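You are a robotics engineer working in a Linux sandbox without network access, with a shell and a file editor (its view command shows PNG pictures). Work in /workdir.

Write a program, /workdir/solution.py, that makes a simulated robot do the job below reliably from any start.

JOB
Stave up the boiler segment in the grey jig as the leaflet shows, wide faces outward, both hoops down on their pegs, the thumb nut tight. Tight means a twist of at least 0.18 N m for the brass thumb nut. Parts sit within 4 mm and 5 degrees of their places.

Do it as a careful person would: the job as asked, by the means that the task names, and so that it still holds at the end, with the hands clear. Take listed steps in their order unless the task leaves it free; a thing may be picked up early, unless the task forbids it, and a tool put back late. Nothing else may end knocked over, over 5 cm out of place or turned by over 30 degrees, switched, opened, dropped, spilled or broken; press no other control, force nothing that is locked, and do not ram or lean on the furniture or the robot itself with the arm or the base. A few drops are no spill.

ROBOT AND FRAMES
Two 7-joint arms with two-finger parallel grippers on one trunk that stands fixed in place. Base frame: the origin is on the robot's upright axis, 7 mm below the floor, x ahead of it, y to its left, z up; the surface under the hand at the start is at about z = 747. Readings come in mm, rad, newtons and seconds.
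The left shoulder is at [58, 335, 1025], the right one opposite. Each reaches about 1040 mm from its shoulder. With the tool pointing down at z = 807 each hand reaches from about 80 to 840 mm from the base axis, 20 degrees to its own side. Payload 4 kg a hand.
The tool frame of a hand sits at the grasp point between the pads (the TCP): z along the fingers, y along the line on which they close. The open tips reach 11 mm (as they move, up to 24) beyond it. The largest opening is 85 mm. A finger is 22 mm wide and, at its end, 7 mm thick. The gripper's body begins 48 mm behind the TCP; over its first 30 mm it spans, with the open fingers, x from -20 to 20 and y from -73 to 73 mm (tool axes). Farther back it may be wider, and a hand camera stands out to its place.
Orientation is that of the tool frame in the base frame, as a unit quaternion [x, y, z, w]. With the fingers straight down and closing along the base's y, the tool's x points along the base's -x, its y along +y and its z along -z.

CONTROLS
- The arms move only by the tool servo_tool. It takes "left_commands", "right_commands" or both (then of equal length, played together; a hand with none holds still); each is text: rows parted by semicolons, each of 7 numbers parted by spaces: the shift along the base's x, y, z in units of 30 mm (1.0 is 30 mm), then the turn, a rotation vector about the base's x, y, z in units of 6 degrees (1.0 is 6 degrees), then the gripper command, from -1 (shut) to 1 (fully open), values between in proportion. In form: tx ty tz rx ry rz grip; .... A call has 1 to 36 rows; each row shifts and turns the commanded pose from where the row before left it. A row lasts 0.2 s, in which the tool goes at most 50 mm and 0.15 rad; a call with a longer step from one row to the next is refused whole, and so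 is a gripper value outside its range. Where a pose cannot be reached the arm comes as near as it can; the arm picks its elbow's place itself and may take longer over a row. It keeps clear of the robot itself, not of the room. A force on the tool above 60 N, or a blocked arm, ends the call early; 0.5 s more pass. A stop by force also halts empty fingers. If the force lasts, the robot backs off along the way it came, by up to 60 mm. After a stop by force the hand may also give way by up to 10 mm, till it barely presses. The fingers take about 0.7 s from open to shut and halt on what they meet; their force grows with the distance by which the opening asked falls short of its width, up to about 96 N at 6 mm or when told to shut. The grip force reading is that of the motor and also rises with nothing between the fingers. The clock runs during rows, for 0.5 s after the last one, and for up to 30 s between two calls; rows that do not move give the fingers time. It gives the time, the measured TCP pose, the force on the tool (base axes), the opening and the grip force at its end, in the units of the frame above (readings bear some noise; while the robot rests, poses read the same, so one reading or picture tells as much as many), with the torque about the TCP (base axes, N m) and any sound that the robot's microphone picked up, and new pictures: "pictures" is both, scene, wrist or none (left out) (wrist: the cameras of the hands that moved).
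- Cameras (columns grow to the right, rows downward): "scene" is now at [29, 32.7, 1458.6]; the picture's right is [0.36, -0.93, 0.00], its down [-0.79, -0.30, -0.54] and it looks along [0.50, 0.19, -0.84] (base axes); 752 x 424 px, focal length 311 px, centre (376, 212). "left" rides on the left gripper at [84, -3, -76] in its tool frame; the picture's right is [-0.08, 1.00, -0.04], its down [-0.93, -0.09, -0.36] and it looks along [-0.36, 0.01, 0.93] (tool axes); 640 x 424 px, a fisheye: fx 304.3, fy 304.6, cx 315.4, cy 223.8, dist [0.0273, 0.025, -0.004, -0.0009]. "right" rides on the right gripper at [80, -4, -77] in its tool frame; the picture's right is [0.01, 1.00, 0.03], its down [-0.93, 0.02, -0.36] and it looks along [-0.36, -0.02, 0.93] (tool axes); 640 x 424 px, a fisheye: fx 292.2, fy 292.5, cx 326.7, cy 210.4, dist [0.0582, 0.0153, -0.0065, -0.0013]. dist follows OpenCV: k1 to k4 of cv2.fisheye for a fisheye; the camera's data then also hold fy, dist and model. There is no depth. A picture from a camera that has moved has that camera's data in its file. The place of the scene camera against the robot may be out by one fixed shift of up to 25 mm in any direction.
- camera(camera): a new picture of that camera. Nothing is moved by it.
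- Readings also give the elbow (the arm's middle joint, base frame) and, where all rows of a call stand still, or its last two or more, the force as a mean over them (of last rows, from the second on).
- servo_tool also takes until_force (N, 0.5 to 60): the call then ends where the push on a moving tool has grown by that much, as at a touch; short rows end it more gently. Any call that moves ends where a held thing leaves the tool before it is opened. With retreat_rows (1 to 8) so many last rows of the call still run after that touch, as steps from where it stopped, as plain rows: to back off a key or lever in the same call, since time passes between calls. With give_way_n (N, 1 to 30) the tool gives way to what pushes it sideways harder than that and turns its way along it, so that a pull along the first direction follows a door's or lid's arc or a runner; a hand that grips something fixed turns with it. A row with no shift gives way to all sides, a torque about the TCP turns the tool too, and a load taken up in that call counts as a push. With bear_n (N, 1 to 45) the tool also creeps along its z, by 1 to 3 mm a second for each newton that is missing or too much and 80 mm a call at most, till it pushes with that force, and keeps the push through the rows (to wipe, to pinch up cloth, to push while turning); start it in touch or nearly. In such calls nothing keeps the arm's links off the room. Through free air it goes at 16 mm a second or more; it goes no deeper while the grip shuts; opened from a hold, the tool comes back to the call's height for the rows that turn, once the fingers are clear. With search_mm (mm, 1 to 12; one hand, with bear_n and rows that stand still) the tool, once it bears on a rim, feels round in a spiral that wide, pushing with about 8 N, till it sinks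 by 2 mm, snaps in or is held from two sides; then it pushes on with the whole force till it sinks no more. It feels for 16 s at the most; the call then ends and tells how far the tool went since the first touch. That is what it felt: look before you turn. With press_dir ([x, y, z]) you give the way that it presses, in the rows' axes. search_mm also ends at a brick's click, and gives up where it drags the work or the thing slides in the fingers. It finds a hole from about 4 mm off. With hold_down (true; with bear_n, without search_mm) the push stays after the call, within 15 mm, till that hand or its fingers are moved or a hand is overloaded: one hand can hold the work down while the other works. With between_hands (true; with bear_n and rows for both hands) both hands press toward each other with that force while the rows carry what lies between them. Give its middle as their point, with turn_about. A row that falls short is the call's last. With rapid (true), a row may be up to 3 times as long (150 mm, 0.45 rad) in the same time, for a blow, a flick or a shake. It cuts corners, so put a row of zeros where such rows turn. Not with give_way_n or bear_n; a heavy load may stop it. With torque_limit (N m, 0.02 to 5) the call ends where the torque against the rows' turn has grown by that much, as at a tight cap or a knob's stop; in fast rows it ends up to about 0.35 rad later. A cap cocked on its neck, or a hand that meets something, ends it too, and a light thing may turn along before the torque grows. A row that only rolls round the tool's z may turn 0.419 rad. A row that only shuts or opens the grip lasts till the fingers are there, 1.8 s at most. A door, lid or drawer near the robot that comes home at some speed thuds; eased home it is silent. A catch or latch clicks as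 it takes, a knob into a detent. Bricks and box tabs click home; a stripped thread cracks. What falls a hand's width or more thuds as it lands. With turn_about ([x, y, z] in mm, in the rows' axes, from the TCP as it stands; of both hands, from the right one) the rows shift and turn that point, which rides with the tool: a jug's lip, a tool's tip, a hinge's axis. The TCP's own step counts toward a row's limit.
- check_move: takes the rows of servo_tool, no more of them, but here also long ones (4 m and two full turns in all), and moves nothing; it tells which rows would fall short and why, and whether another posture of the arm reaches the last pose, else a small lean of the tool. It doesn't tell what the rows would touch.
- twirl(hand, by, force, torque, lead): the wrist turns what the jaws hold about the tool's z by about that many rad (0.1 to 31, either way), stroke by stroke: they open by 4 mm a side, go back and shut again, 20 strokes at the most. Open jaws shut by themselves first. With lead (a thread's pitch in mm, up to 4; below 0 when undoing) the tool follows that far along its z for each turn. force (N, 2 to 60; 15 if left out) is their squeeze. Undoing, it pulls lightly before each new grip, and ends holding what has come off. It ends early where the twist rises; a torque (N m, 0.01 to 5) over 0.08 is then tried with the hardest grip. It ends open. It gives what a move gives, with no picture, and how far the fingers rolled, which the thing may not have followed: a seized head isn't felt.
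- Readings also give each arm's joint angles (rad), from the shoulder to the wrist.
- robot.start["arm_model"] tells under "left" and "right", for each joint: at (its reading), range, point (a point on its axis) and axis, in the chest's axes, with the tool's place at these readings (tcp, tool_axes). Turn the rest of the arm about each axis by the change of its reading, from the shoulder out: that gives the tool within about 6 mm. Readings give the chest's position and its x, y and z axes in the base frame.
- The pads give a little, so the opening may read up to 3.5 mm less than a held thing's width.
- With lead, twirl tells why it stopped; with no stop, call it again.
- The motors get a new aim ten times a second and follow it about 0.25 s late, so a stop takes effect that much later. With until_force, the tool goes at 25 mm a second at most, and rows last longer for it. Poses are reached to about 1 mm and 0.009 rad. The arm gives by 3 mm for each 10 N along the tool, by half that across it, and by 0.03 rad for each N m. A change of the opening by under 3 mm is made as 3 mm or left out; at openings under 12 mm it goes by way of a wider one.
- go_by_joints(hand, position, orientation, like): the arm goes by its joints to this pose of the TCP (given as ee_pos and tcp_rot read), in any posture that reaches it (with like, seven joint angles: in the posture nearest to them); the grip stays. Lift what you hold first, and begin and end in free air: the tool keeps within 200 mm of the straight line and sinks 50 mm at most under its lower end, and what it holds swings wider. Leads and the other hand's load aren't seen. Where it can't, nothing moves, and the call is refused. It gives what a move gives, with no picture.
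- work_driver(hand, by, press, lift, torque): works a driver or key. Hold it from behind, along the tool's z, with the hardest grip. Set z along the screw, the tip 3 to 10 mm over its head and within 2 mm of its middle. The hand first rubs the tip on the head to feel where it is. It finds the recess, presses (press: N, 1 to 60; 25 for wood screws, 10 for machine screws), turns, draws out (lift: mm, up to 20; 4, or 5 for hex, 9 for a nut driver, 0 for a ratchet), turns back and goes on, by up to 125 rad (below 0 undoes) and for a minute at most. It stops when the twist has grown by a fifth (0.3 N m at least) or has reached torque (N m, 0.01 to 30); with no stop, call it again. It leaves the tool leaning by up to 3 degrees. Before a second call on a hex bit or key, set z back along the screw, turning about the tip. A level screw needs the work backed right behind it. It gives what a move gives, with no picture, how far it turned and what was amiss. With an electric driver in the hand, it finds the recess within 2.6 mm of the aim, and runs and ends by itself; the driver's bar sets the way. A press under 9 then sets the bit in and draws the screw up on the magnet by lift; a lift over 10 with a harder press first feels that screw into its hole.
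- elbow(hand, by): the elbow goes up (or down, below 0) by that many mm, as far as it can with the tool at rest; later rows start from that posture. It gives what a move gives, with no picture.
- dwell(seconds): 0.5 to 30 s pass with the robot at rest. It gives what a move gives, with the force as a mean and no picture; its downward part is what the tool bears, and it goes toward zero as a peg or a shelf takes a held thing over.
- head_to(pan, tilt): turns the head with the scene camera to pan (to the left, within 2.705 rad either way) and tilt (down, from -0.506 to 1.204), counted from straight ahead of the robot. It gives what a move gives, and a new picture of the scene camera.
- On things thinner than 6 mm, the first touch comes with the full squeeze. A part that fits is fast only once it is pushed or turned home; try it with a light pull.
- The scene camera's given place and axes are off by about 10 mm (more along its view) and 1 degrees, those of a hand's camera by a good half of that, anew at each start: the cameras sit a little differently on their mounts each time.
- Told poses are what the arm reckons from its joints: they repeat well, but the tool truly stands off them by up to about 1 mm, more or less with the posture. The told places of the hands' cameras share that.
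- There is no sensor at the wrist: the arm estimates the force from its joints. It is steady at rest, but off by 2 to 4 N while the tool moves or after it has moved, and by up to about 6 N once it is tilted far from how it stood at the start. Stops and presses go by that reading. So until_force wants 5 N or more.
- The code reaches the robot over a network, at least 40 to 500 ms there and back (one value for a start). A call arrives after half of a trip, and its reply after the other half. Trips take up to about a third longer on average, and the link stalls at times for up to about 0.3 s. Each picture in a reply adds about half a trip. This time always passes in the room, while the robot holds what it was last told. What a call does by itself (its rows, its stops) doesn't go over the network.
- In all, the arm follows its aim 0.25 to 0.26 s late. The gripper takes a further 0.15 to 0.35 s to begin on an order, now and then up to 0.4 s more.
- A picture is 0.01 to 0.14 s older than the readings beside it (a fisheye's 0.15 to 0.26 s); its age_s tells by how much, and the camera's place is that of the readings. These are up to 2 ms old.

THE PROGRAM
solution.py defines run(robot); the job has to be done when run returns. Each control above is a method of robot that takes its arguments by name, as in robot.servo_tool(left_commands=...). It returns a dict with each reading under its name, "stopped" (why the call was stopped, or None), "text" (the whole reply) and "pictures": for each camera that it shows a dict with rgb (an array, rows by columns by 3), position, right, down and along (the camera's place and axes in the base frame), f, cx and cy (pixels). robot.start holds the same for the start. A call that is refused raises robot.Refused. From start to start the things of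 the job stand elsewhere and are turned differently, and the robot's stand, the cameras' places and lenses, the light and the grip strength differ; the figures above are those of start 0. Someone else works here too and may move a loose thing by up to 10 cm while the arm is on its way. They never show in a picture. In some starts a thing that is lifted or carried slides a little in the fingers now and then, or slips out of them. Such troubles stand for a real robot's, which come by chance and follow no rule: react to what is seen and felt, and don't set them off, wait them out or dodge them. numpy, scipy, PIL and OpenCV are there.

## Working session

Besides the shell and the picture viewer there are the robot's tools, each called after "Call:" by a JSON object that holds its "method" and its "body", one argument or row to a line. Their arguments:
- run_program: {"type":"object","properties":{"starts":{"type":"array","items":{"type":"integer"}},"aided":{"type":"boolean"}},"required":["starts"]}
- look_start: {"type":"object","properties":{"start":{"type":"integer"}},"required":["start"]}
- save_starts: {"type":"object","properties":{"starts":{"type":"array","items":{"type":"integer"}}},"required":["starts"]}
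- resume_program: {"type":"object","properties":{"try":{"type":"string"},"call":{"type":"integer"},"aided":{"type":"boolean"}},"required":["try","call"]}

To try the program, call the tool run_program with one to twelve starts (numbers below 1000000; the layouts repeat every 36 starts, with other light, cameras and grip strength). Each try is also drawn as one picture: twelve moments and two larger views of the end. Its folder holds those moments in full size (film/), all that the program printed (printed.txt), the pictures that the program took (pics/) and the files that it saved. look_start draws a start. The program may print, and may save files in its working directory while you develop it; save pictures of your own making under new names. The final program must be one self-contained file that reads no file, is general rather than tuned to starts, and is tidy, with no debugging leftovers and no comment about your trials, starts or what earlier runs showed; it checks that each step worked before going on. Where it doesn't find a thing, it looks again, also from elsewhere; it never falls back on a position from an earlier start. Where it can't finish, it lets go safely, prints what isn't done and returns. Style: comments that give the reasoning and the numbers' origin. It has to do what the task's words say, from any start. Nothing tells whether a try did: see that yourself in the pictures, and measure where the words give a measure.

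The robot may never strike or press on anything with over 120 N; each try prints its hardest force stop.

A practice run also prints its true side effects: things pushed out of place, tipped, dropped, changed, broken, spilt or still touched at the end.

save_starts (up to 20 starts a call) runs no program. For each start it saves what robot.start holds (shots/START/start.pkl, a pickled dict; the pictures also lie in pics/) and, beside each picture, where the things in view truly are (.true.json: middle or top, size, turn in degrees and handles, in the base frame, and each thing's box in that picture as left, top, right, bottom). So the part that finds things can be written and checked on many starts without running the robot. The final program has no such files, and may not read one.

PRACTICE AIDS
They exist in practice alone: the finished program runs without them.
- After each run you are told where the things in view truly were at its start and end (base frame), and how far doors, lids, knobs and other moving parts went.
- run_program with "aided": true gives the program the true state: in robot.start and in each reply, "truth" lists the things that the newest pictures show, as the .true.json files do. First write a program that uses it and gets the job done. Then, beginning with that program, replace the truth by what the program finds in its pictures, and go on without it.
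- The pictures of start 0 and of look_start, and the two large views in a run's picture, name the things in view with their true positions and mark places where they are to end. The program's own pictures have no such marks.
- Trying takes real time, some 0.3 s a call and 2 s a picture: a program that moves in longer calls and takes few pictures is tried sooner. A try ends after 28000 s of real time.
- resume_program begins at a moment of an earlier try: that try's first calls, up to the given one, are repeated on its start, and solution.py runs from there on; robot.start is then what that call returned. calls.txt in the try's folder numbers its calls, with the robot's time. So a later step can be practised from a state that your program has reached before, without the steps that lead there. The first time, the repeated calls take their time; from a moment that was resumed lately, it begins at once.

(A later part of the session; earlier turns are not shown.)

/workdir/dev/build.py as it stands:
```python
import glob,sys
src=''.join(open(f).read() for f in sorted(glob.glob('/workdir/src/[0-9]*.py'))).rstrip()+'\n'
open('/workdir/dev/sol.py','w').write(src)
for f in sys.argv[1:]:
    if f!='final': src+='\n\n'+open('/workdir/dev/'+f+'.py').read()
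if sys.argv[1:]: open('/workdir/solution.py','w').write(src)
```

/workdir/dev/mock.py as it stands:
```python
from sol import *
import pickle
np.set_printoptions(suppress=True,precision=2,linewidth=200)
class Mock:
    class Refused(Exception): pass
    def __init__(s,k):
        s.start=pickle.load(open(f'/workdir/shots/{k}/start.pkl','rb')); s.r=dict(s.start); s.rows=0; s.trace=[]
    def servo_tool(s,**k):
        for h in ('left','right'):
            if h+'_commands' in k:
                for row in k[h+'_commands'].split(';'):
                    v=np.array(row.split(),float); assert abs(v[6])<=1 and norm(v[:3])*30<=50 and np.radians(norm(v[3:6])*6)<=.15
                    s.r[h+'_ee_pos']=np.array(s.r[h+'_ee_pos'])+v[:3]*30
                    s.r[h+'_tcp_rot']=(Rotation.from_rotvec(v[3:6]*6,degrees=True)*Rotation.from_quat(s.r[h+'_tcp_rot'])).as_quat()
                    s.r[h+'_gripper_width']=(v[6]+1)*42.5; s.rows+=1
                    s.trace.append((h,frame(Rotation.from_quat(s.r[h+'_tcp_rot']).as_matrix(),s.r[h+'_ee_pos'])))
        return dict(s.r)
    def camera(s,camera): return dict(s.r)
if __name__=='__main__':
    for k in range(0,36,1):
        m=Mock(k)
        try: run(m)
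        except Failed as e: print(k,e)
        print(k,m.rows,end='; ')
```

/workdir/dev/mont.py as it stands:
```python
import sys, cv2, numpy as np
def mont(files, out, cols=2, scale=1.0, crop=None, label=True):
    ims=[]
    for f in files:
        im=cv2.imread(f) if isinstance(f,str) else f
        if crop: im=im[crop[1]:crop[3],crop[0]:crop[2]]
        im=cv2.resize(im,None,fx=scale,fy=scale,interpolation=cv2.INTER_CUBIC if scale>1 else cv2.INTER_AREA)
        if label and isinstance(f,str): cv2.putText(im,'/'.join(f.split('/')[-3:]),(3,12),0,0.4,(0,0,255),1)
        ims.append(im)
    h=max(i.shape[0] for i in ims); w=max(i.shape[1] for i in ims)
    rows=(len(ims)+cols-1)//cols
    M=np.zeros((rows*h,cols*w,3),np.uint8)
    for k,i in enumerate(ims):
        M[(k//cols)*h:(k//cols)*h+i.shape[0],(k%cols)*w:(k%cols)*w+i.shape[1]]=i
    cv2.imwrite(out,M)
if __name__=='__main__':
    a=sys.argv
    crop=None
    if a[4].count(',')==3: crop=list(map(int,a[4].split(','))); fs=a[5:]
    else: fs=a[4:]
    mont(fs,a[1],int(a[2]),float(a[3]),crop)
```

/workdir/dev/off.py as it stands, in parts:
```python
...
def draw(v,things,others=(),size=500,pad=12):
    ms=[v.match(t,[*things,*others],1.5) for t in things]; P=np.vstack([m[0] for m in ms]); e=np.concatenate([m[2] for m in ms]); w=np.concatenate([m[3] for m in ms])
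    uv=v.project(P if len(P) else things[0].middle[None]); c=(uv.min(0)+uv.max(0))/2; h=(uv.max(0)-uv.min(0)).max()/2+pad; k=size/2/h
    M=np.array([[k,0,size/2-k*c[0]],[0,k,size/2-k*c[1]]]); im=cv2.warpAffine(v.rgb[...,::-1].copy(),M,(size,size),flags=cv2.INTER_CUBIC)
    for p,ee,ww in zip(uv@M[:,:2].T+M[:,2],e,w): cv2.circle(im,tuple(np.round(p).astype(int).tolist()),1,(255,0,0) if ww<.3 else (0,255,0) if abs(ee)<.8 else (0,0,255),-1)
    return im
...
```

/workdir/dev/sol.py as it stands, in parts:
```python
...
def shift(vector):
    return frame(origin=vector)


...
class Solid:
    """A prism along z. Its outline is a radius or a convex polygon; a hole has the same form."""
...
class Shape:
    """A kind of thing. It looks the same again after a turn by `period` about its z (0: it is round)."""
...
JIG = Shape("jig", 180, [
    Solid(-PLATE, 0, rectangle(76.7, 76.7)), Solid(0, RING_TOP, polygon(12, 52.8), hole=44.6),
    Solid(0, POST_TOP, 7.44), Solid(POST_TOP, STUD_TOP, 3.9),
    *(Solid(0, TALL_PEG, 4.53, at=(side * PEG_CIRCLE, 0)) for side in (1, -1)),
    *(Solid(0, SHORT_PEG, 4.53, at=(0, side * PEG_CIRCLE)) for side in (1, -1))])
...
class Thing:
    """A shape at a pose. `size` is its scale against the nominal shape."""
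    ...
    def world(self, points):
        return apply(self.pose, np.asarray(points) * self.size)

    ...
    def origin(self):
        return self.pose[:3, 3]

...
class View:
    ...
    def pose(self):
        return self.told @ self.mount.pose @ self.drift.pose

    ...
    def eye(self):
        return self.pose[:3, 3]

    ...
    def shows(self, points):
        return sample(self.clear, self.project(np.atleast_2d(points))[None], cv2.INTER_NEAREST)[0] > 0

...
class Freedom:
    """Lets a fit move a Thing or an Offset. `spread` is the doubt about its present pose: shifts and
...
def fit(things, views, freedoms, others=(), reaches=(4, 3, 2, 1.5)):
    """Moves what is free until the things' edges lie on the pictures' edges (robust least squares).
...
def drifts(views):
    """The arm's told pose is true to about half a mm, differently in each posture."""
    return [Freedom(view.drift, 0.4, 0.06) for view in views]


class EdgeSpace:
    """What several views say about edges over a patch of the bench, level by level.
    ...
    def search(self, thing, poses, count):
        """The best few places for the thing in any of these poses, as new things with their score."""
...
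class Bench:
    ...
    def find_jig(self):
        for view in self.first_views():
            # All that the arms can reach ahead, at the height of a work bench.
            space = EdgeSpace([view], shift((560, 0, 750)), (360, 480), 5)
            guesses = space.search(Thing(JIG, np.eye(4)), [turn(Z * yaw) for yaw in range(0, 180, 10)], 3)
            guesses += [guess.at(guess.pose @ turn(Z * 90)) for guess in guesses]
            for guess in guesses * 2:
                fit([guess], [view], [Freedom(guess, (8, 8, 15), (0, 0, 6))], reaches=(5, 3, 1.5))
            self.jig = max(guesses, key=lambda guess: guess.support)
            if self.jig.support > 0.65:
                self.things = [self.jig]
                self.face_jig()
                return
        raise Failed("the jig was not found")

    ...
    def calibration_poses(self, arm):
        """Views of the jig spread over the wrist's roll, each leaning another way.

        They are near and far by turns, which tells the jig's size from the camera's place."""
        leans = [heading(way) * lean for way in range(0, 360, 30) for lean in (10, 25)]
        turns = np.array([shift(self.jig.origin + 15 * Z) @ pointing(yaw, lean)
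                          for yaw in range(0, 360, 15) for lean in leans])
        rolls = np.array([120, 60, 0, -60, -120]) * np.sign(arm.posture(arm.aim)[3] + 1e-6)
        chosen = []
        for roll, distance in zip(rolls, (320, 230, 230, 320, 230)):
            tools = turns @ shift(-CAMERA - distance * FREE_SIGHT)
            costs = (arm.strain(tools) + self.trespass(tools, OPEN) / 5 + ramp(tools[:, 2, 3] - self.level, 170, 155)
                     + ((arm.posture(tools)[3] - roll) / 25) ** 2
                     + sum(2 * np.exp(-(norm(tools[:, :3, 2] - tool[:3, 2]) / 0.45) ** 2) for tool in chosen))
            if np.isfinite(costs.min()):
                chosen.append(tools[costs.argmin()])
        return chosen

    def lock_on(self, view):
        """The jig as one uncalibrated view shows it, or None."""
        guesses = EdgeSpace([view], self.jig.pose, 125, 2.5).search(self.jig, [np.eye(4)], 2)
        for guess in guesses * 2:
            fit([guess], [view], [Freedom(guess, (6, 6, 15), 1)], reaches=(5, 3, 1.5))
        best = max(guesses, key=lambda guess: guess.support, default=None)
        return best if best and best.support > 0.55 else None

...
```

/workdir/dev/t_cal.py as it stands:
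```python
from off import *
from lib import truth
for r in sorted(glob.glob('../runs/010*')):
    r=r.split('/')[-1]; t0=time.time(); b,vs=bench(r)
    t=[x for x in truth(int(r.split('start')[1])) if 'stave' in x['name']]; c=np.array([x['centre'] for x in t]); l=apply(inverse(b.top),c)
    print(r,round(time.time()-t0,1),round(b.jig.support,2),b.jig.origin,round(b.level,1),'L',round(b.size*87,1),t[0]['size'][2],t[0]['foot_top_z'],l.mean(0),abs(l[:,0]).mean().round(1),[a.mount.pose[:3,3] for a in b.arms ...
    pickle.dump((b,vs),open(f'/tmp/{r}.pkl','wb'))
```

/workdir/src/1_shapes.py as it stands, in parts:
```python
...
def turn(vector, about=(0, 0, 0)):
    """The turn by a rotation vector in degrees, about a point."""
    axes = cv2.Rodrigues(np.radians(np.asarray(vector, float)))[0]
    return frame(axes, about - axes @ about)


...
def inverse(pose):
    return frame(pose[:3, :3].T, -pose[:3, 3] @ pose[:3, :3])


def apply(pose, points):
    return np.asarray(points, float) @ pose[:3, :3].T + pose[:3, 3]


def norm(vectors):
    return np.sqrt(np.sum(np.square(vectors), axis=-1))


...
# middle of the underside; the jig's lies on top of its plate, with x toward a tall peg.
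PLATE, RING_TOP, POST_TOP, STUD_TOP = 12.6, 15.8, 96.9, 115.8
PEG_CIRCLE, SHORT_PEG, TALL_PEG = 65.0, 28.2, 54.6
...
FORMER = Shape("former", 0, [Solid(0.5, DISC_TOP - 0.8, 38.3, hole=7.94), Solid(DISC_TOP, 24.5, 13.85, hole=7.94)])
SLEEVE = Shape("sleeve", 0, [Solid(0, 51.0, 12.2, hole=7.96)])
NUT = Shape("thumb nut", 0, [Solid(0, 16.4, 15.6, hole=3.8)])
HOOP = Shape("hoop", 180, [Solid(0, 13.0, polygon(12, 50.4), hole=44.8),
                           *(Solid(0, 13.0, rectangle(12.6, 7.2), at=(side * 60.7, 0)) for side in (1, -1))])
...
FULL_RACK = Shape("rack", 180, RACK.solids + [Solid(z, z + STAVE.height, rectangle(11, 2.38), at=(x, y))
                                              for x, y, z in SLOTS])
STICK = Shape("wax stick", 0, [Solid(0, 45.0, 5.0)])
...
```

View /tmp/a.png

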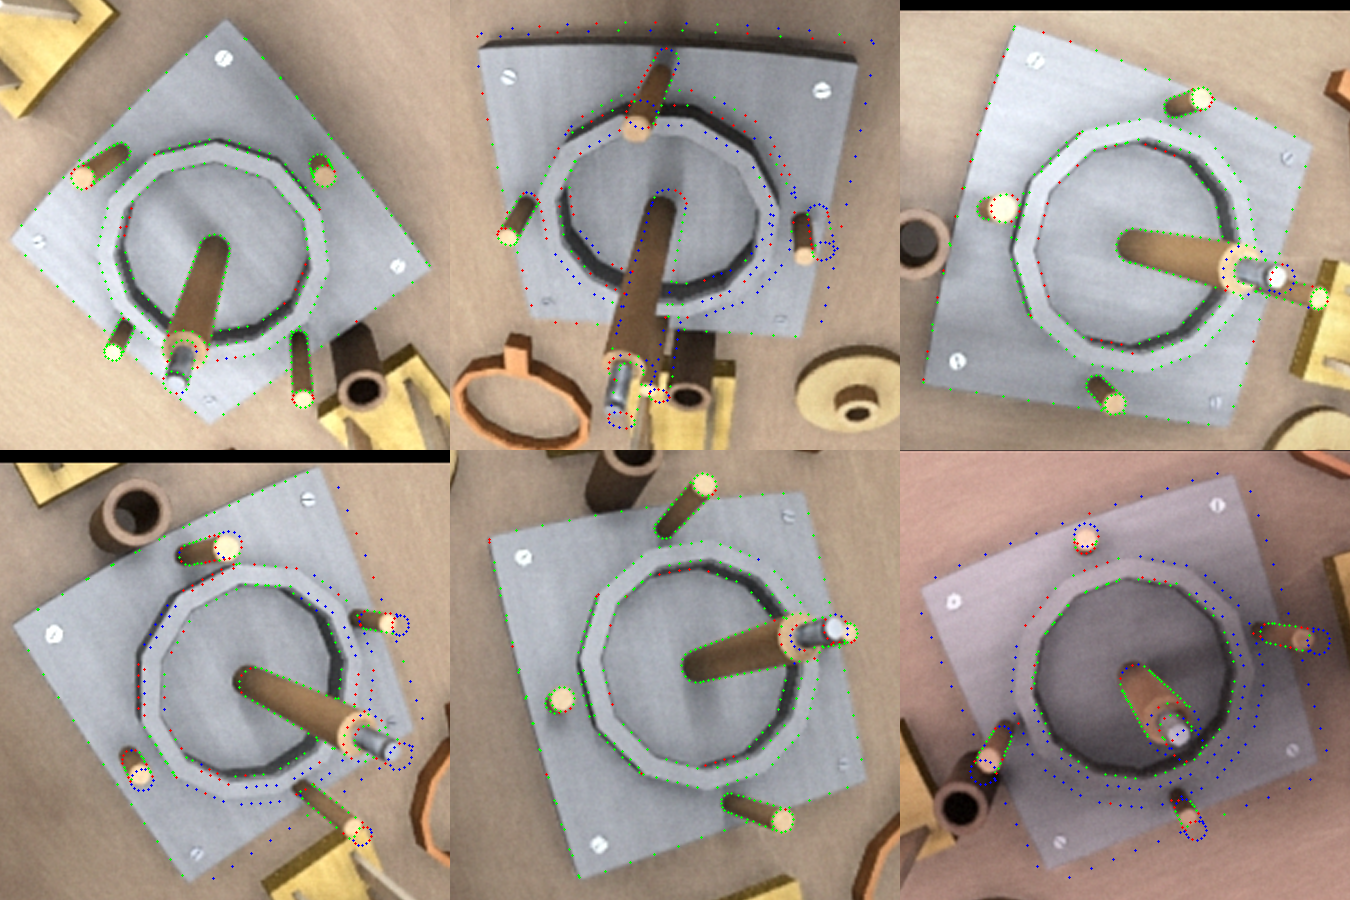

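```bash
cd /workdir/dev && cat > ed.py <<'EOF'
import glob
def rep(a,b,n=1):
    hits=[f for f in sorted(glob.glob('/workdir/src/*.py')) if a in open(f).read()]
    tot=sum(open(f).read().count(a) for f in hits)
    assert tot==n,(tot,a[:80])
    for f in hits:
        s=open(f).read(); open(f,'w').write(s.replace(a,b))
def repdef(name,new):
    """replace a def (method or function) by name"""
    import re
    hits=[(f,m) for f in sorted(glob.glob('/workdir/src/*.py')) for m in re.finditer(r'^( *)def '+name+r'\(',open(f).read(),re.M)]
    assert len(hits)==1,(name,len(hits))
    f,m=hits[0]; s=open(f).read(); ind=len(m.group(1)); L=s[m.start():].split('\n'); k=1
    while k<len(L) and (not L[k].strip() or len(L[k])-len(L[k].lstrip())>ind): k+=1
    if new.strip():
        while not L[k-1].strip(): k-=1
    open(f,'w').write(s[:m.start()]+(new.strip('\n')+'\n' if new.strip() else '')+'\n'.join(L[k:]))
EOF
python3 - <<'EOF'
from ed import *
rep("""        guesses = EdgeSpace([view], self.jig.pose, 125, 2.5).search(self.jig, [np.eye(4)], 2)
""","""        heights = [shift(Z * height) for height in range(-36, 37, 6)]
        guesses = EdgeSpace([view], self.jig.pose, 125, 3).search(self.jig, heights, 1)
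""")
rep("(320, 230, 230, 320, 230)","(340, 250, 250, 340, 250)")
rep("self.level, 170, 155)","self.level, 195, 180)")
rep("space.search(Thing(JIG, np.eye(4)),","space.search(Thing(JIG, np.eye(4), 1.02),")
EOF
python3 build.py; python3 t_cal.py
cat > t_dim.py <<'EOF'
from off import *
for f in sorted(glob.glob('/tmp/010*.pkl')):
    b,vs=pickle.load(open(f,'rb')); out=[]
    for i in (1,2,3,4,6):
        s=JIG.solids[i]; q=Solid(s.top-.4,s.top,s.radius or s.corners); q.fixed_edges=q.fixed_edges[q.fixed_edges[:,2]==s.top]
        t=Thing(Shape('x',0,[q]),b.jig.pose.copy(),b.size); fit([t],vs[:10],[Freedom(t,(.3,.3,2),0)],reaches=(4,3,2,2,1.5))
        out.append((t.world(Z*s.top)[2]-b.jig.origin[2]))
    print(f[9:-4],round(b.size,3),np.array(out),np.array(out)/b.size)
EOF
python3 t_dim.py
```

```text
010_start18 3.7 0.87 [ 550.48 -147.82  752.7 ] 739.4 L 92.2 92.0 [744.0, 836.0] [  0.16 -10.22  50.65] 178.0 [array([ 5.67,  9.28, -5.08]), array([ -1.37,  -3.69, -14.95])] [0.27 0.38 0.32]
010_start25 3.6 0.86 [619.89  -5.68 752.07] 738.8 L 91.6 91.0 [744.0, 835.0] [ 0.54 -9.53 51.19] 178.0 [array([-2.03, -5.89, -6.54]), array([ 6.36,  0.3 , -5.39])] [0.35 0.31 0.35]
010_start28 3.6 0.88 [646.38   4.88 743.73] 730.4 L 91.8 92.0 [734.0, 826.0] [-0.14 -9.9  49.56] 178.0 [array([ 4.77,  2.1 , -1.78]), array([-4.13,  5.07, -0.56])] [0.05 0.13 0.09]
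010_start33 3.7 0.87 [446.06 309.58 754.68] 742.0 L 87.5 87.0 [747.0, 834.0] [ 0.06 -9.74 47.99] 178.2 [array([ 2.4 , -0.54, -1.14]), array([-1.16,  6.16, -7.21])] [0.14 0.21 0.23]
010_start7 3.7 0.84 [628.82  31.14 754.26] 741.2 L 90.4 90.0 [747.0, 837.0] [ -0.12 -10.61  50.83] 178.0 [array([-3.76, -0.  , -0.33]), array([ 6.29, -1.57,  2.83])] [0.3  0.27 0.34]
010_start8 3.5 0.82 [610.91 104.52 743.87] 731.5 L 85.7 86.0 [735.0, 821.0] [-0.61 -9.51 46.54] 178.0 [array([-3.61,  0.27,  2.93]), array([ 0.49, -1.25, -0.76])] [0.31 0.35 0.34]
start18 1.06 [ 16.66 102.65 122.65  57.56  30.26] [ 15.73  96.88 115.75  54.32  28.56]
start25 1.052 [ 16.57 102.07 120.7   56.89  30.74] [ 15.75  96.98 114.69  54.05  29.21]
start28 1.055 [ 16.6  102.23 120.92  57.5   29.38] [ 15.73  96.87 114.58  54.48  27.84]
start33 1.005 [ 15.81  97.46 115.29  55.56  29.29] [ 15.72  96.95 114.68  55.27  29.13]
start7 1.039 [ 16.29 100.69 119.11  56.98  29.73] [ 15.68  96.9  114.63  54.83  28.61]
start8 0.985 [ 15.43  95.42 112.87  54.29  27.24] [ 15.67  96.9  114.62  55.13  27.67]
```

```bash
cd /workdir/dev && sed -i 's/12.6, 15.8, 96.9, 115.8/12.6, 15.7, 96.9, 114.7/' ../src/1_shapes.py && python3 build.py && cat > t_parts.py <<'EOF'
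from off import *
ims=[]
for f in sorted(glob.glob('/tmp/010*.pkl')):
    b,vs=pickle.load(open(f,'rb')); b.jig.shape=JIG; t0=time.time(); print(f,b.size)
    views=vs[10:]+[vs[2],vs[7]]
    sp=EdgeSpace(views,b.top,(440,310),2.5)
    for shape,n in ((FULL_RACK,2),(FORMER,2),(HOOP,2),(SLEEVE,1),(NUT,1),(STICK,2)):
        poses=[turn(Z*a) for a in (range(0,180,15) if shape is HOOP else [0])]
        gs=sp.search(Thing(shape,np.eye(4),b.size),poses,n+4); s=[g.support for g in gs]
        for g in gs:
            vv=sorted([v for v in vs if v.shows(g.middle)[0]],key=lambda v:norm(v.eye-g.middle))[:5]
            fit([g],vv,[Freedom(g,(3,3,.3),(0,0,6 if shape.period else 0))]+drifts(vv)[:0],b.things)
            g.v=vv[0]
        print(' ',shape.name,' '.join('%.2f/%.2f(%d,%d)'%(a,g.support,*apply(inverse(b.top),g.origin)[:2]) for a,g in zip(s,gs)),round(time.time()-t0,1))
        gs.sort(key=lambda g:-g.support); b.things+=gs[:n]
        if shape in(NUT,STICK,FORMER): ims.append(draw(gs[0].v,gs[:1],b.things,250,6))
mont(ims,'/tmp/a.png',6)
EOF
python3 t_parts.py
```

```text
/tmp/010_start18.pkl 1.0595969185767433
  rack 0.53/0.77(177,-10) 0.49/0.69(-178,-9) 0.34/0.52(213,-10) 0.32/0.44(141,-10) 0.32/0.50(-142,-9) 0.28/0.49(-214,-9) 1.6
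  former 0.58/0.77(158,-102) 0.53/0.77(-135,-128) 0.28/0.17(155,108) 0.25/0.17(-188,119) 0.24/0.19(-181,100) 0.21/0.16(-2,0) 1.9
  hoop 0.51/0.82(164,117) 0.45/0.79(-186,111) 0.41/0.51(-1,0) 0.21/0.12(161,-92) 0.19/0.12(-141,-135) 0.16/0.22(-336,99) 2.3
  sleeve 0.48/0.85(-95,-18) 0.24/0.18(161,-101) 0.21/0.33(-185,254) 0.21/0.22(-257,-119) 0.19/0.17(-149,301) 2.7
  thumb nut 0.44/0.81(273,-110) 0.34/0.36(156,-100) 0.32/0.37(-134,-129) 0.22/0.45(-381,-116) 0.20/0.28(-50,257) 2.8
  wax stick 0.38/0.63(-313,-175) 0.37/0.46(-262,-120) 0.21/0.50(74,271) 0.18/0.08(-99,-16) 0.18/0.43(0,-68) 0.18/0.38(131,277) 3.0
/tmp/010_start25.pkl 1.0524692172996053
  rack 0.54/0.70(177,-9) 0.47/0.73(-178,-10) 0.41/0.48(213,-9) 0.36/0.49(142,-9) 0.31/0.50(-142,-10) 0.30/0.29(249,-9) 1.6
  former 0.50/0.78(40,-121) 0.41/0.81(265,-149) 0.28/0.19(190,116) 0.28/0.16(200,111) 0.27/0.23(-176,95) 0.22/0.24(0,0) 1.9
  hoop 0.54/0.78(197,118) 0.51/0.81(-181,89) 0.36/0.53(1,0) 0.23/0.15(264,-156) 0.21/0.10(42,-130) 0.20/0.21(-330,102) 2.4
  sleeve 0.47/0.78(166,-101) 0.26/0.29(256,-142) 0.26/0.34(-103,245) 0.20/0.15(19,-122) 0.17/0.22(227,-128) 2.7
  thumb nut 0.56/0.81(-68,-128) 0.29/0.42(40,-122) 0.22/0.40(261,-147) 0.19/0.28(-67,-67) 0.19/0.15(214,139) 2.9
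  wax stick 0.44/0.57(-273,-105) 0.25/0.53(-311,-133) 0.21/0.20(167,-97) 0.19/0.22(-259,-105) 0.16/0.20(26,-122) 0.15/0.21(-290,-131) 3.1
/tmp/010_start28.pkl 1.05532747391372
  rack 0.48/0.80(177,-9) 0.44/0.72(-178,-9) 0.33/0.54(142,-9) 0.31/0.50(213,-9) 0.29/0.49(-213,-9) 0.28/0.43(-141,-9) 1.5
  former 0.54/0.82(153,-150) 0.52/0.78(-188,-135) 0.27/0.25(-174,95) 0.27/0.24(198,131) 0.26/0.23(-179,81) 0.19/0.25(0,0) 1.8
  hoop 0.57/0.83(-176,88) 0.48/0.89(198,121) 0.33/0.58(0,0) 0.31/0.34(5,1) 0.29/0.12(145,-154) 0.27/0.14(160,-154) 2.3
  sleeve 0.49/0.95(25,-146) 0.20/0.21(-214,-2) 0.19/0.35(-117,230) 0.19/0.24(153,-151) 0.18/0.22(-306,-145) 2.7
  thumb nut 0.44/0.79(-69,-131) 0.31/0.29(157,-152) 0.30/0.37(-188,-134) 0.24/0.50(-407,-118) 0.22/0.40(-407,-156) 2.8
  wax stick 0.40/0.57(-324,-150) 0.38/0.53(-277,-166) 0.17/0.26(-162,185) 0.16/0.45(0,-68) 0.15/0.26(-198,34) 0.15/0.21(-107,292) 3.0
/tmp/010_start33.pkl 1.0053456639300258
  rack 0.56/0.70(177,-9) 0.48/0.75(-178,-10) 0.39/0.52(211,-9) 0.38/0.50(143,-9) 0.31/0.49(-144,-10) 0.31/0.55(-212,-10) 1.5
  former 0.54/0.83(-195,-145) 0.47/0.81(163,-142) 0.28/0.17(152,107) 0.27/0.22(-192,116) 0.19/0.25(0,0) 0.16/0.23(-330,122) 2.0
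  hoop 0.56/0.79(-196,123) 0.48/0.80(155,112) 0.34/0.50(0,-1) 0.26/0.13(-188,-153) 0.24/0.17(-201,-149) 0.22/0.13(158,-148) 2.4
  sleeve 0.43/0.91(2,109) 0.18/0.28(-296,-142) 0.17/0.15(-185,274) 0.17/0.28(-217,-42) 0.16/0.33(-221,243) 2.8
  thumb nut 0.46/0.75(55,-150) 0.30/0.41(-193,-143) 0.27/0.34(162,-142) 0.19/0.33(-377,-116) 0.17/0.20(-218,132) 3.0
  wax stick 0.37/0.44(-288,-138) 0.19/0.40(0,-64) 0.17/0.54(-220,-37) 0.17/0.42(0,65) 0.17/0.57(-319,-185) 0.15/0.37(17,229) 3.1
/tmp/010_start7.pkl 1.0391022743492244
  rack 0.56/0.72(177,-9) 0.48/0.75(-178,-10) 0.39/0.51(213,-10) 0.35/0.47(142,-9) 0.31/0.45(-143,-10) 0.29/0.32(248,-10) 1.5
  former 0.53/0.74(-126,-168) 0.50/0.81(213,-160) 0.31/0.15(181,82) 0.29/0.17(-206,106) 0.24/0.23(0,0) 0.17/0.19(-273,100) 1.9
  hoop 0.52/0.80(186,88) 0.49/0.80(-206,99) 0.38/0.50(1,0) 0.27/0.12(210,-161) 0.24/0.08(-121,-169) 0.21/0.21(-352,107) 2.3
  sleeve 0.57/0.91(60,140) 0.25/0.34(-98,216) 0.24/0.18(-126,-144) 0.22/0.22(209,-152) 0.20/0.23(187,-155) 2.7
  thumb nut 0.50/0.86(-221,-161) 0.34/0.40(-125,-167) 0.33/0.26(218,-161) 0.19/0.22(-64,-65) 0.18/0.14(210,101) 2.8
  wax stick 0.42/0.44(-296,-134) 0.20/0.39(155,235) 0.19/0.26(60,140) 0.19/0.46(0,-67) 0.17/0.35(-337,-153) 0.17/0.13(353,-51) 3.0
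/tmp/010_start8.pkl 0.9847188220891737
  rack 0.62/0.62(177,-9) 0.49/0.68(-177,-9) 0.46/0.45(211,-9) 0.39/0.36(143,-9) 0.33/0.30(244,-10) 0.31/0.36(-144,-9) 1.5
  former 0.54/0.73(132,-152) 0.46/0.77(-193,-115) 0.35/0.16(206,108) 0.34/0.17(-164,116) 0.26/0.18(0,0) 0.20/0.29(-35,269) 1.9
  hoop 0.59/0.76(-164,123) 0.51/0.76(205,114) 0.38/0.53(0,0) 0.28/0.10(135,-159) 0.27/0.06(133,-151) 0.22/0.09(-194,-123) 2.3
  sleeve 0.56/0.83(-103,-158) 0.29/0.18(-188,-113) 0.19/0.14(110,-147) 0.18/0.19(132,-147) 0.17/0.22(-177,-33) 2.7
  thumb nut 0.55/0.83(16,-124) 0.35/0.32(132,-153) 0.31/0.42(-190,-114) 0.24/0.27(-27,292) 0.21/0.25(-62,-62) 2.9
  wax stick 0.20/0.33(90,238) 0.19/0.23(332,-47) 0.19/0.19(-106,-159) 0.19/0.43(-192,-36) 0.19/0.23(-187,-114) 0.18/0.28(0,-63) 3.0
```

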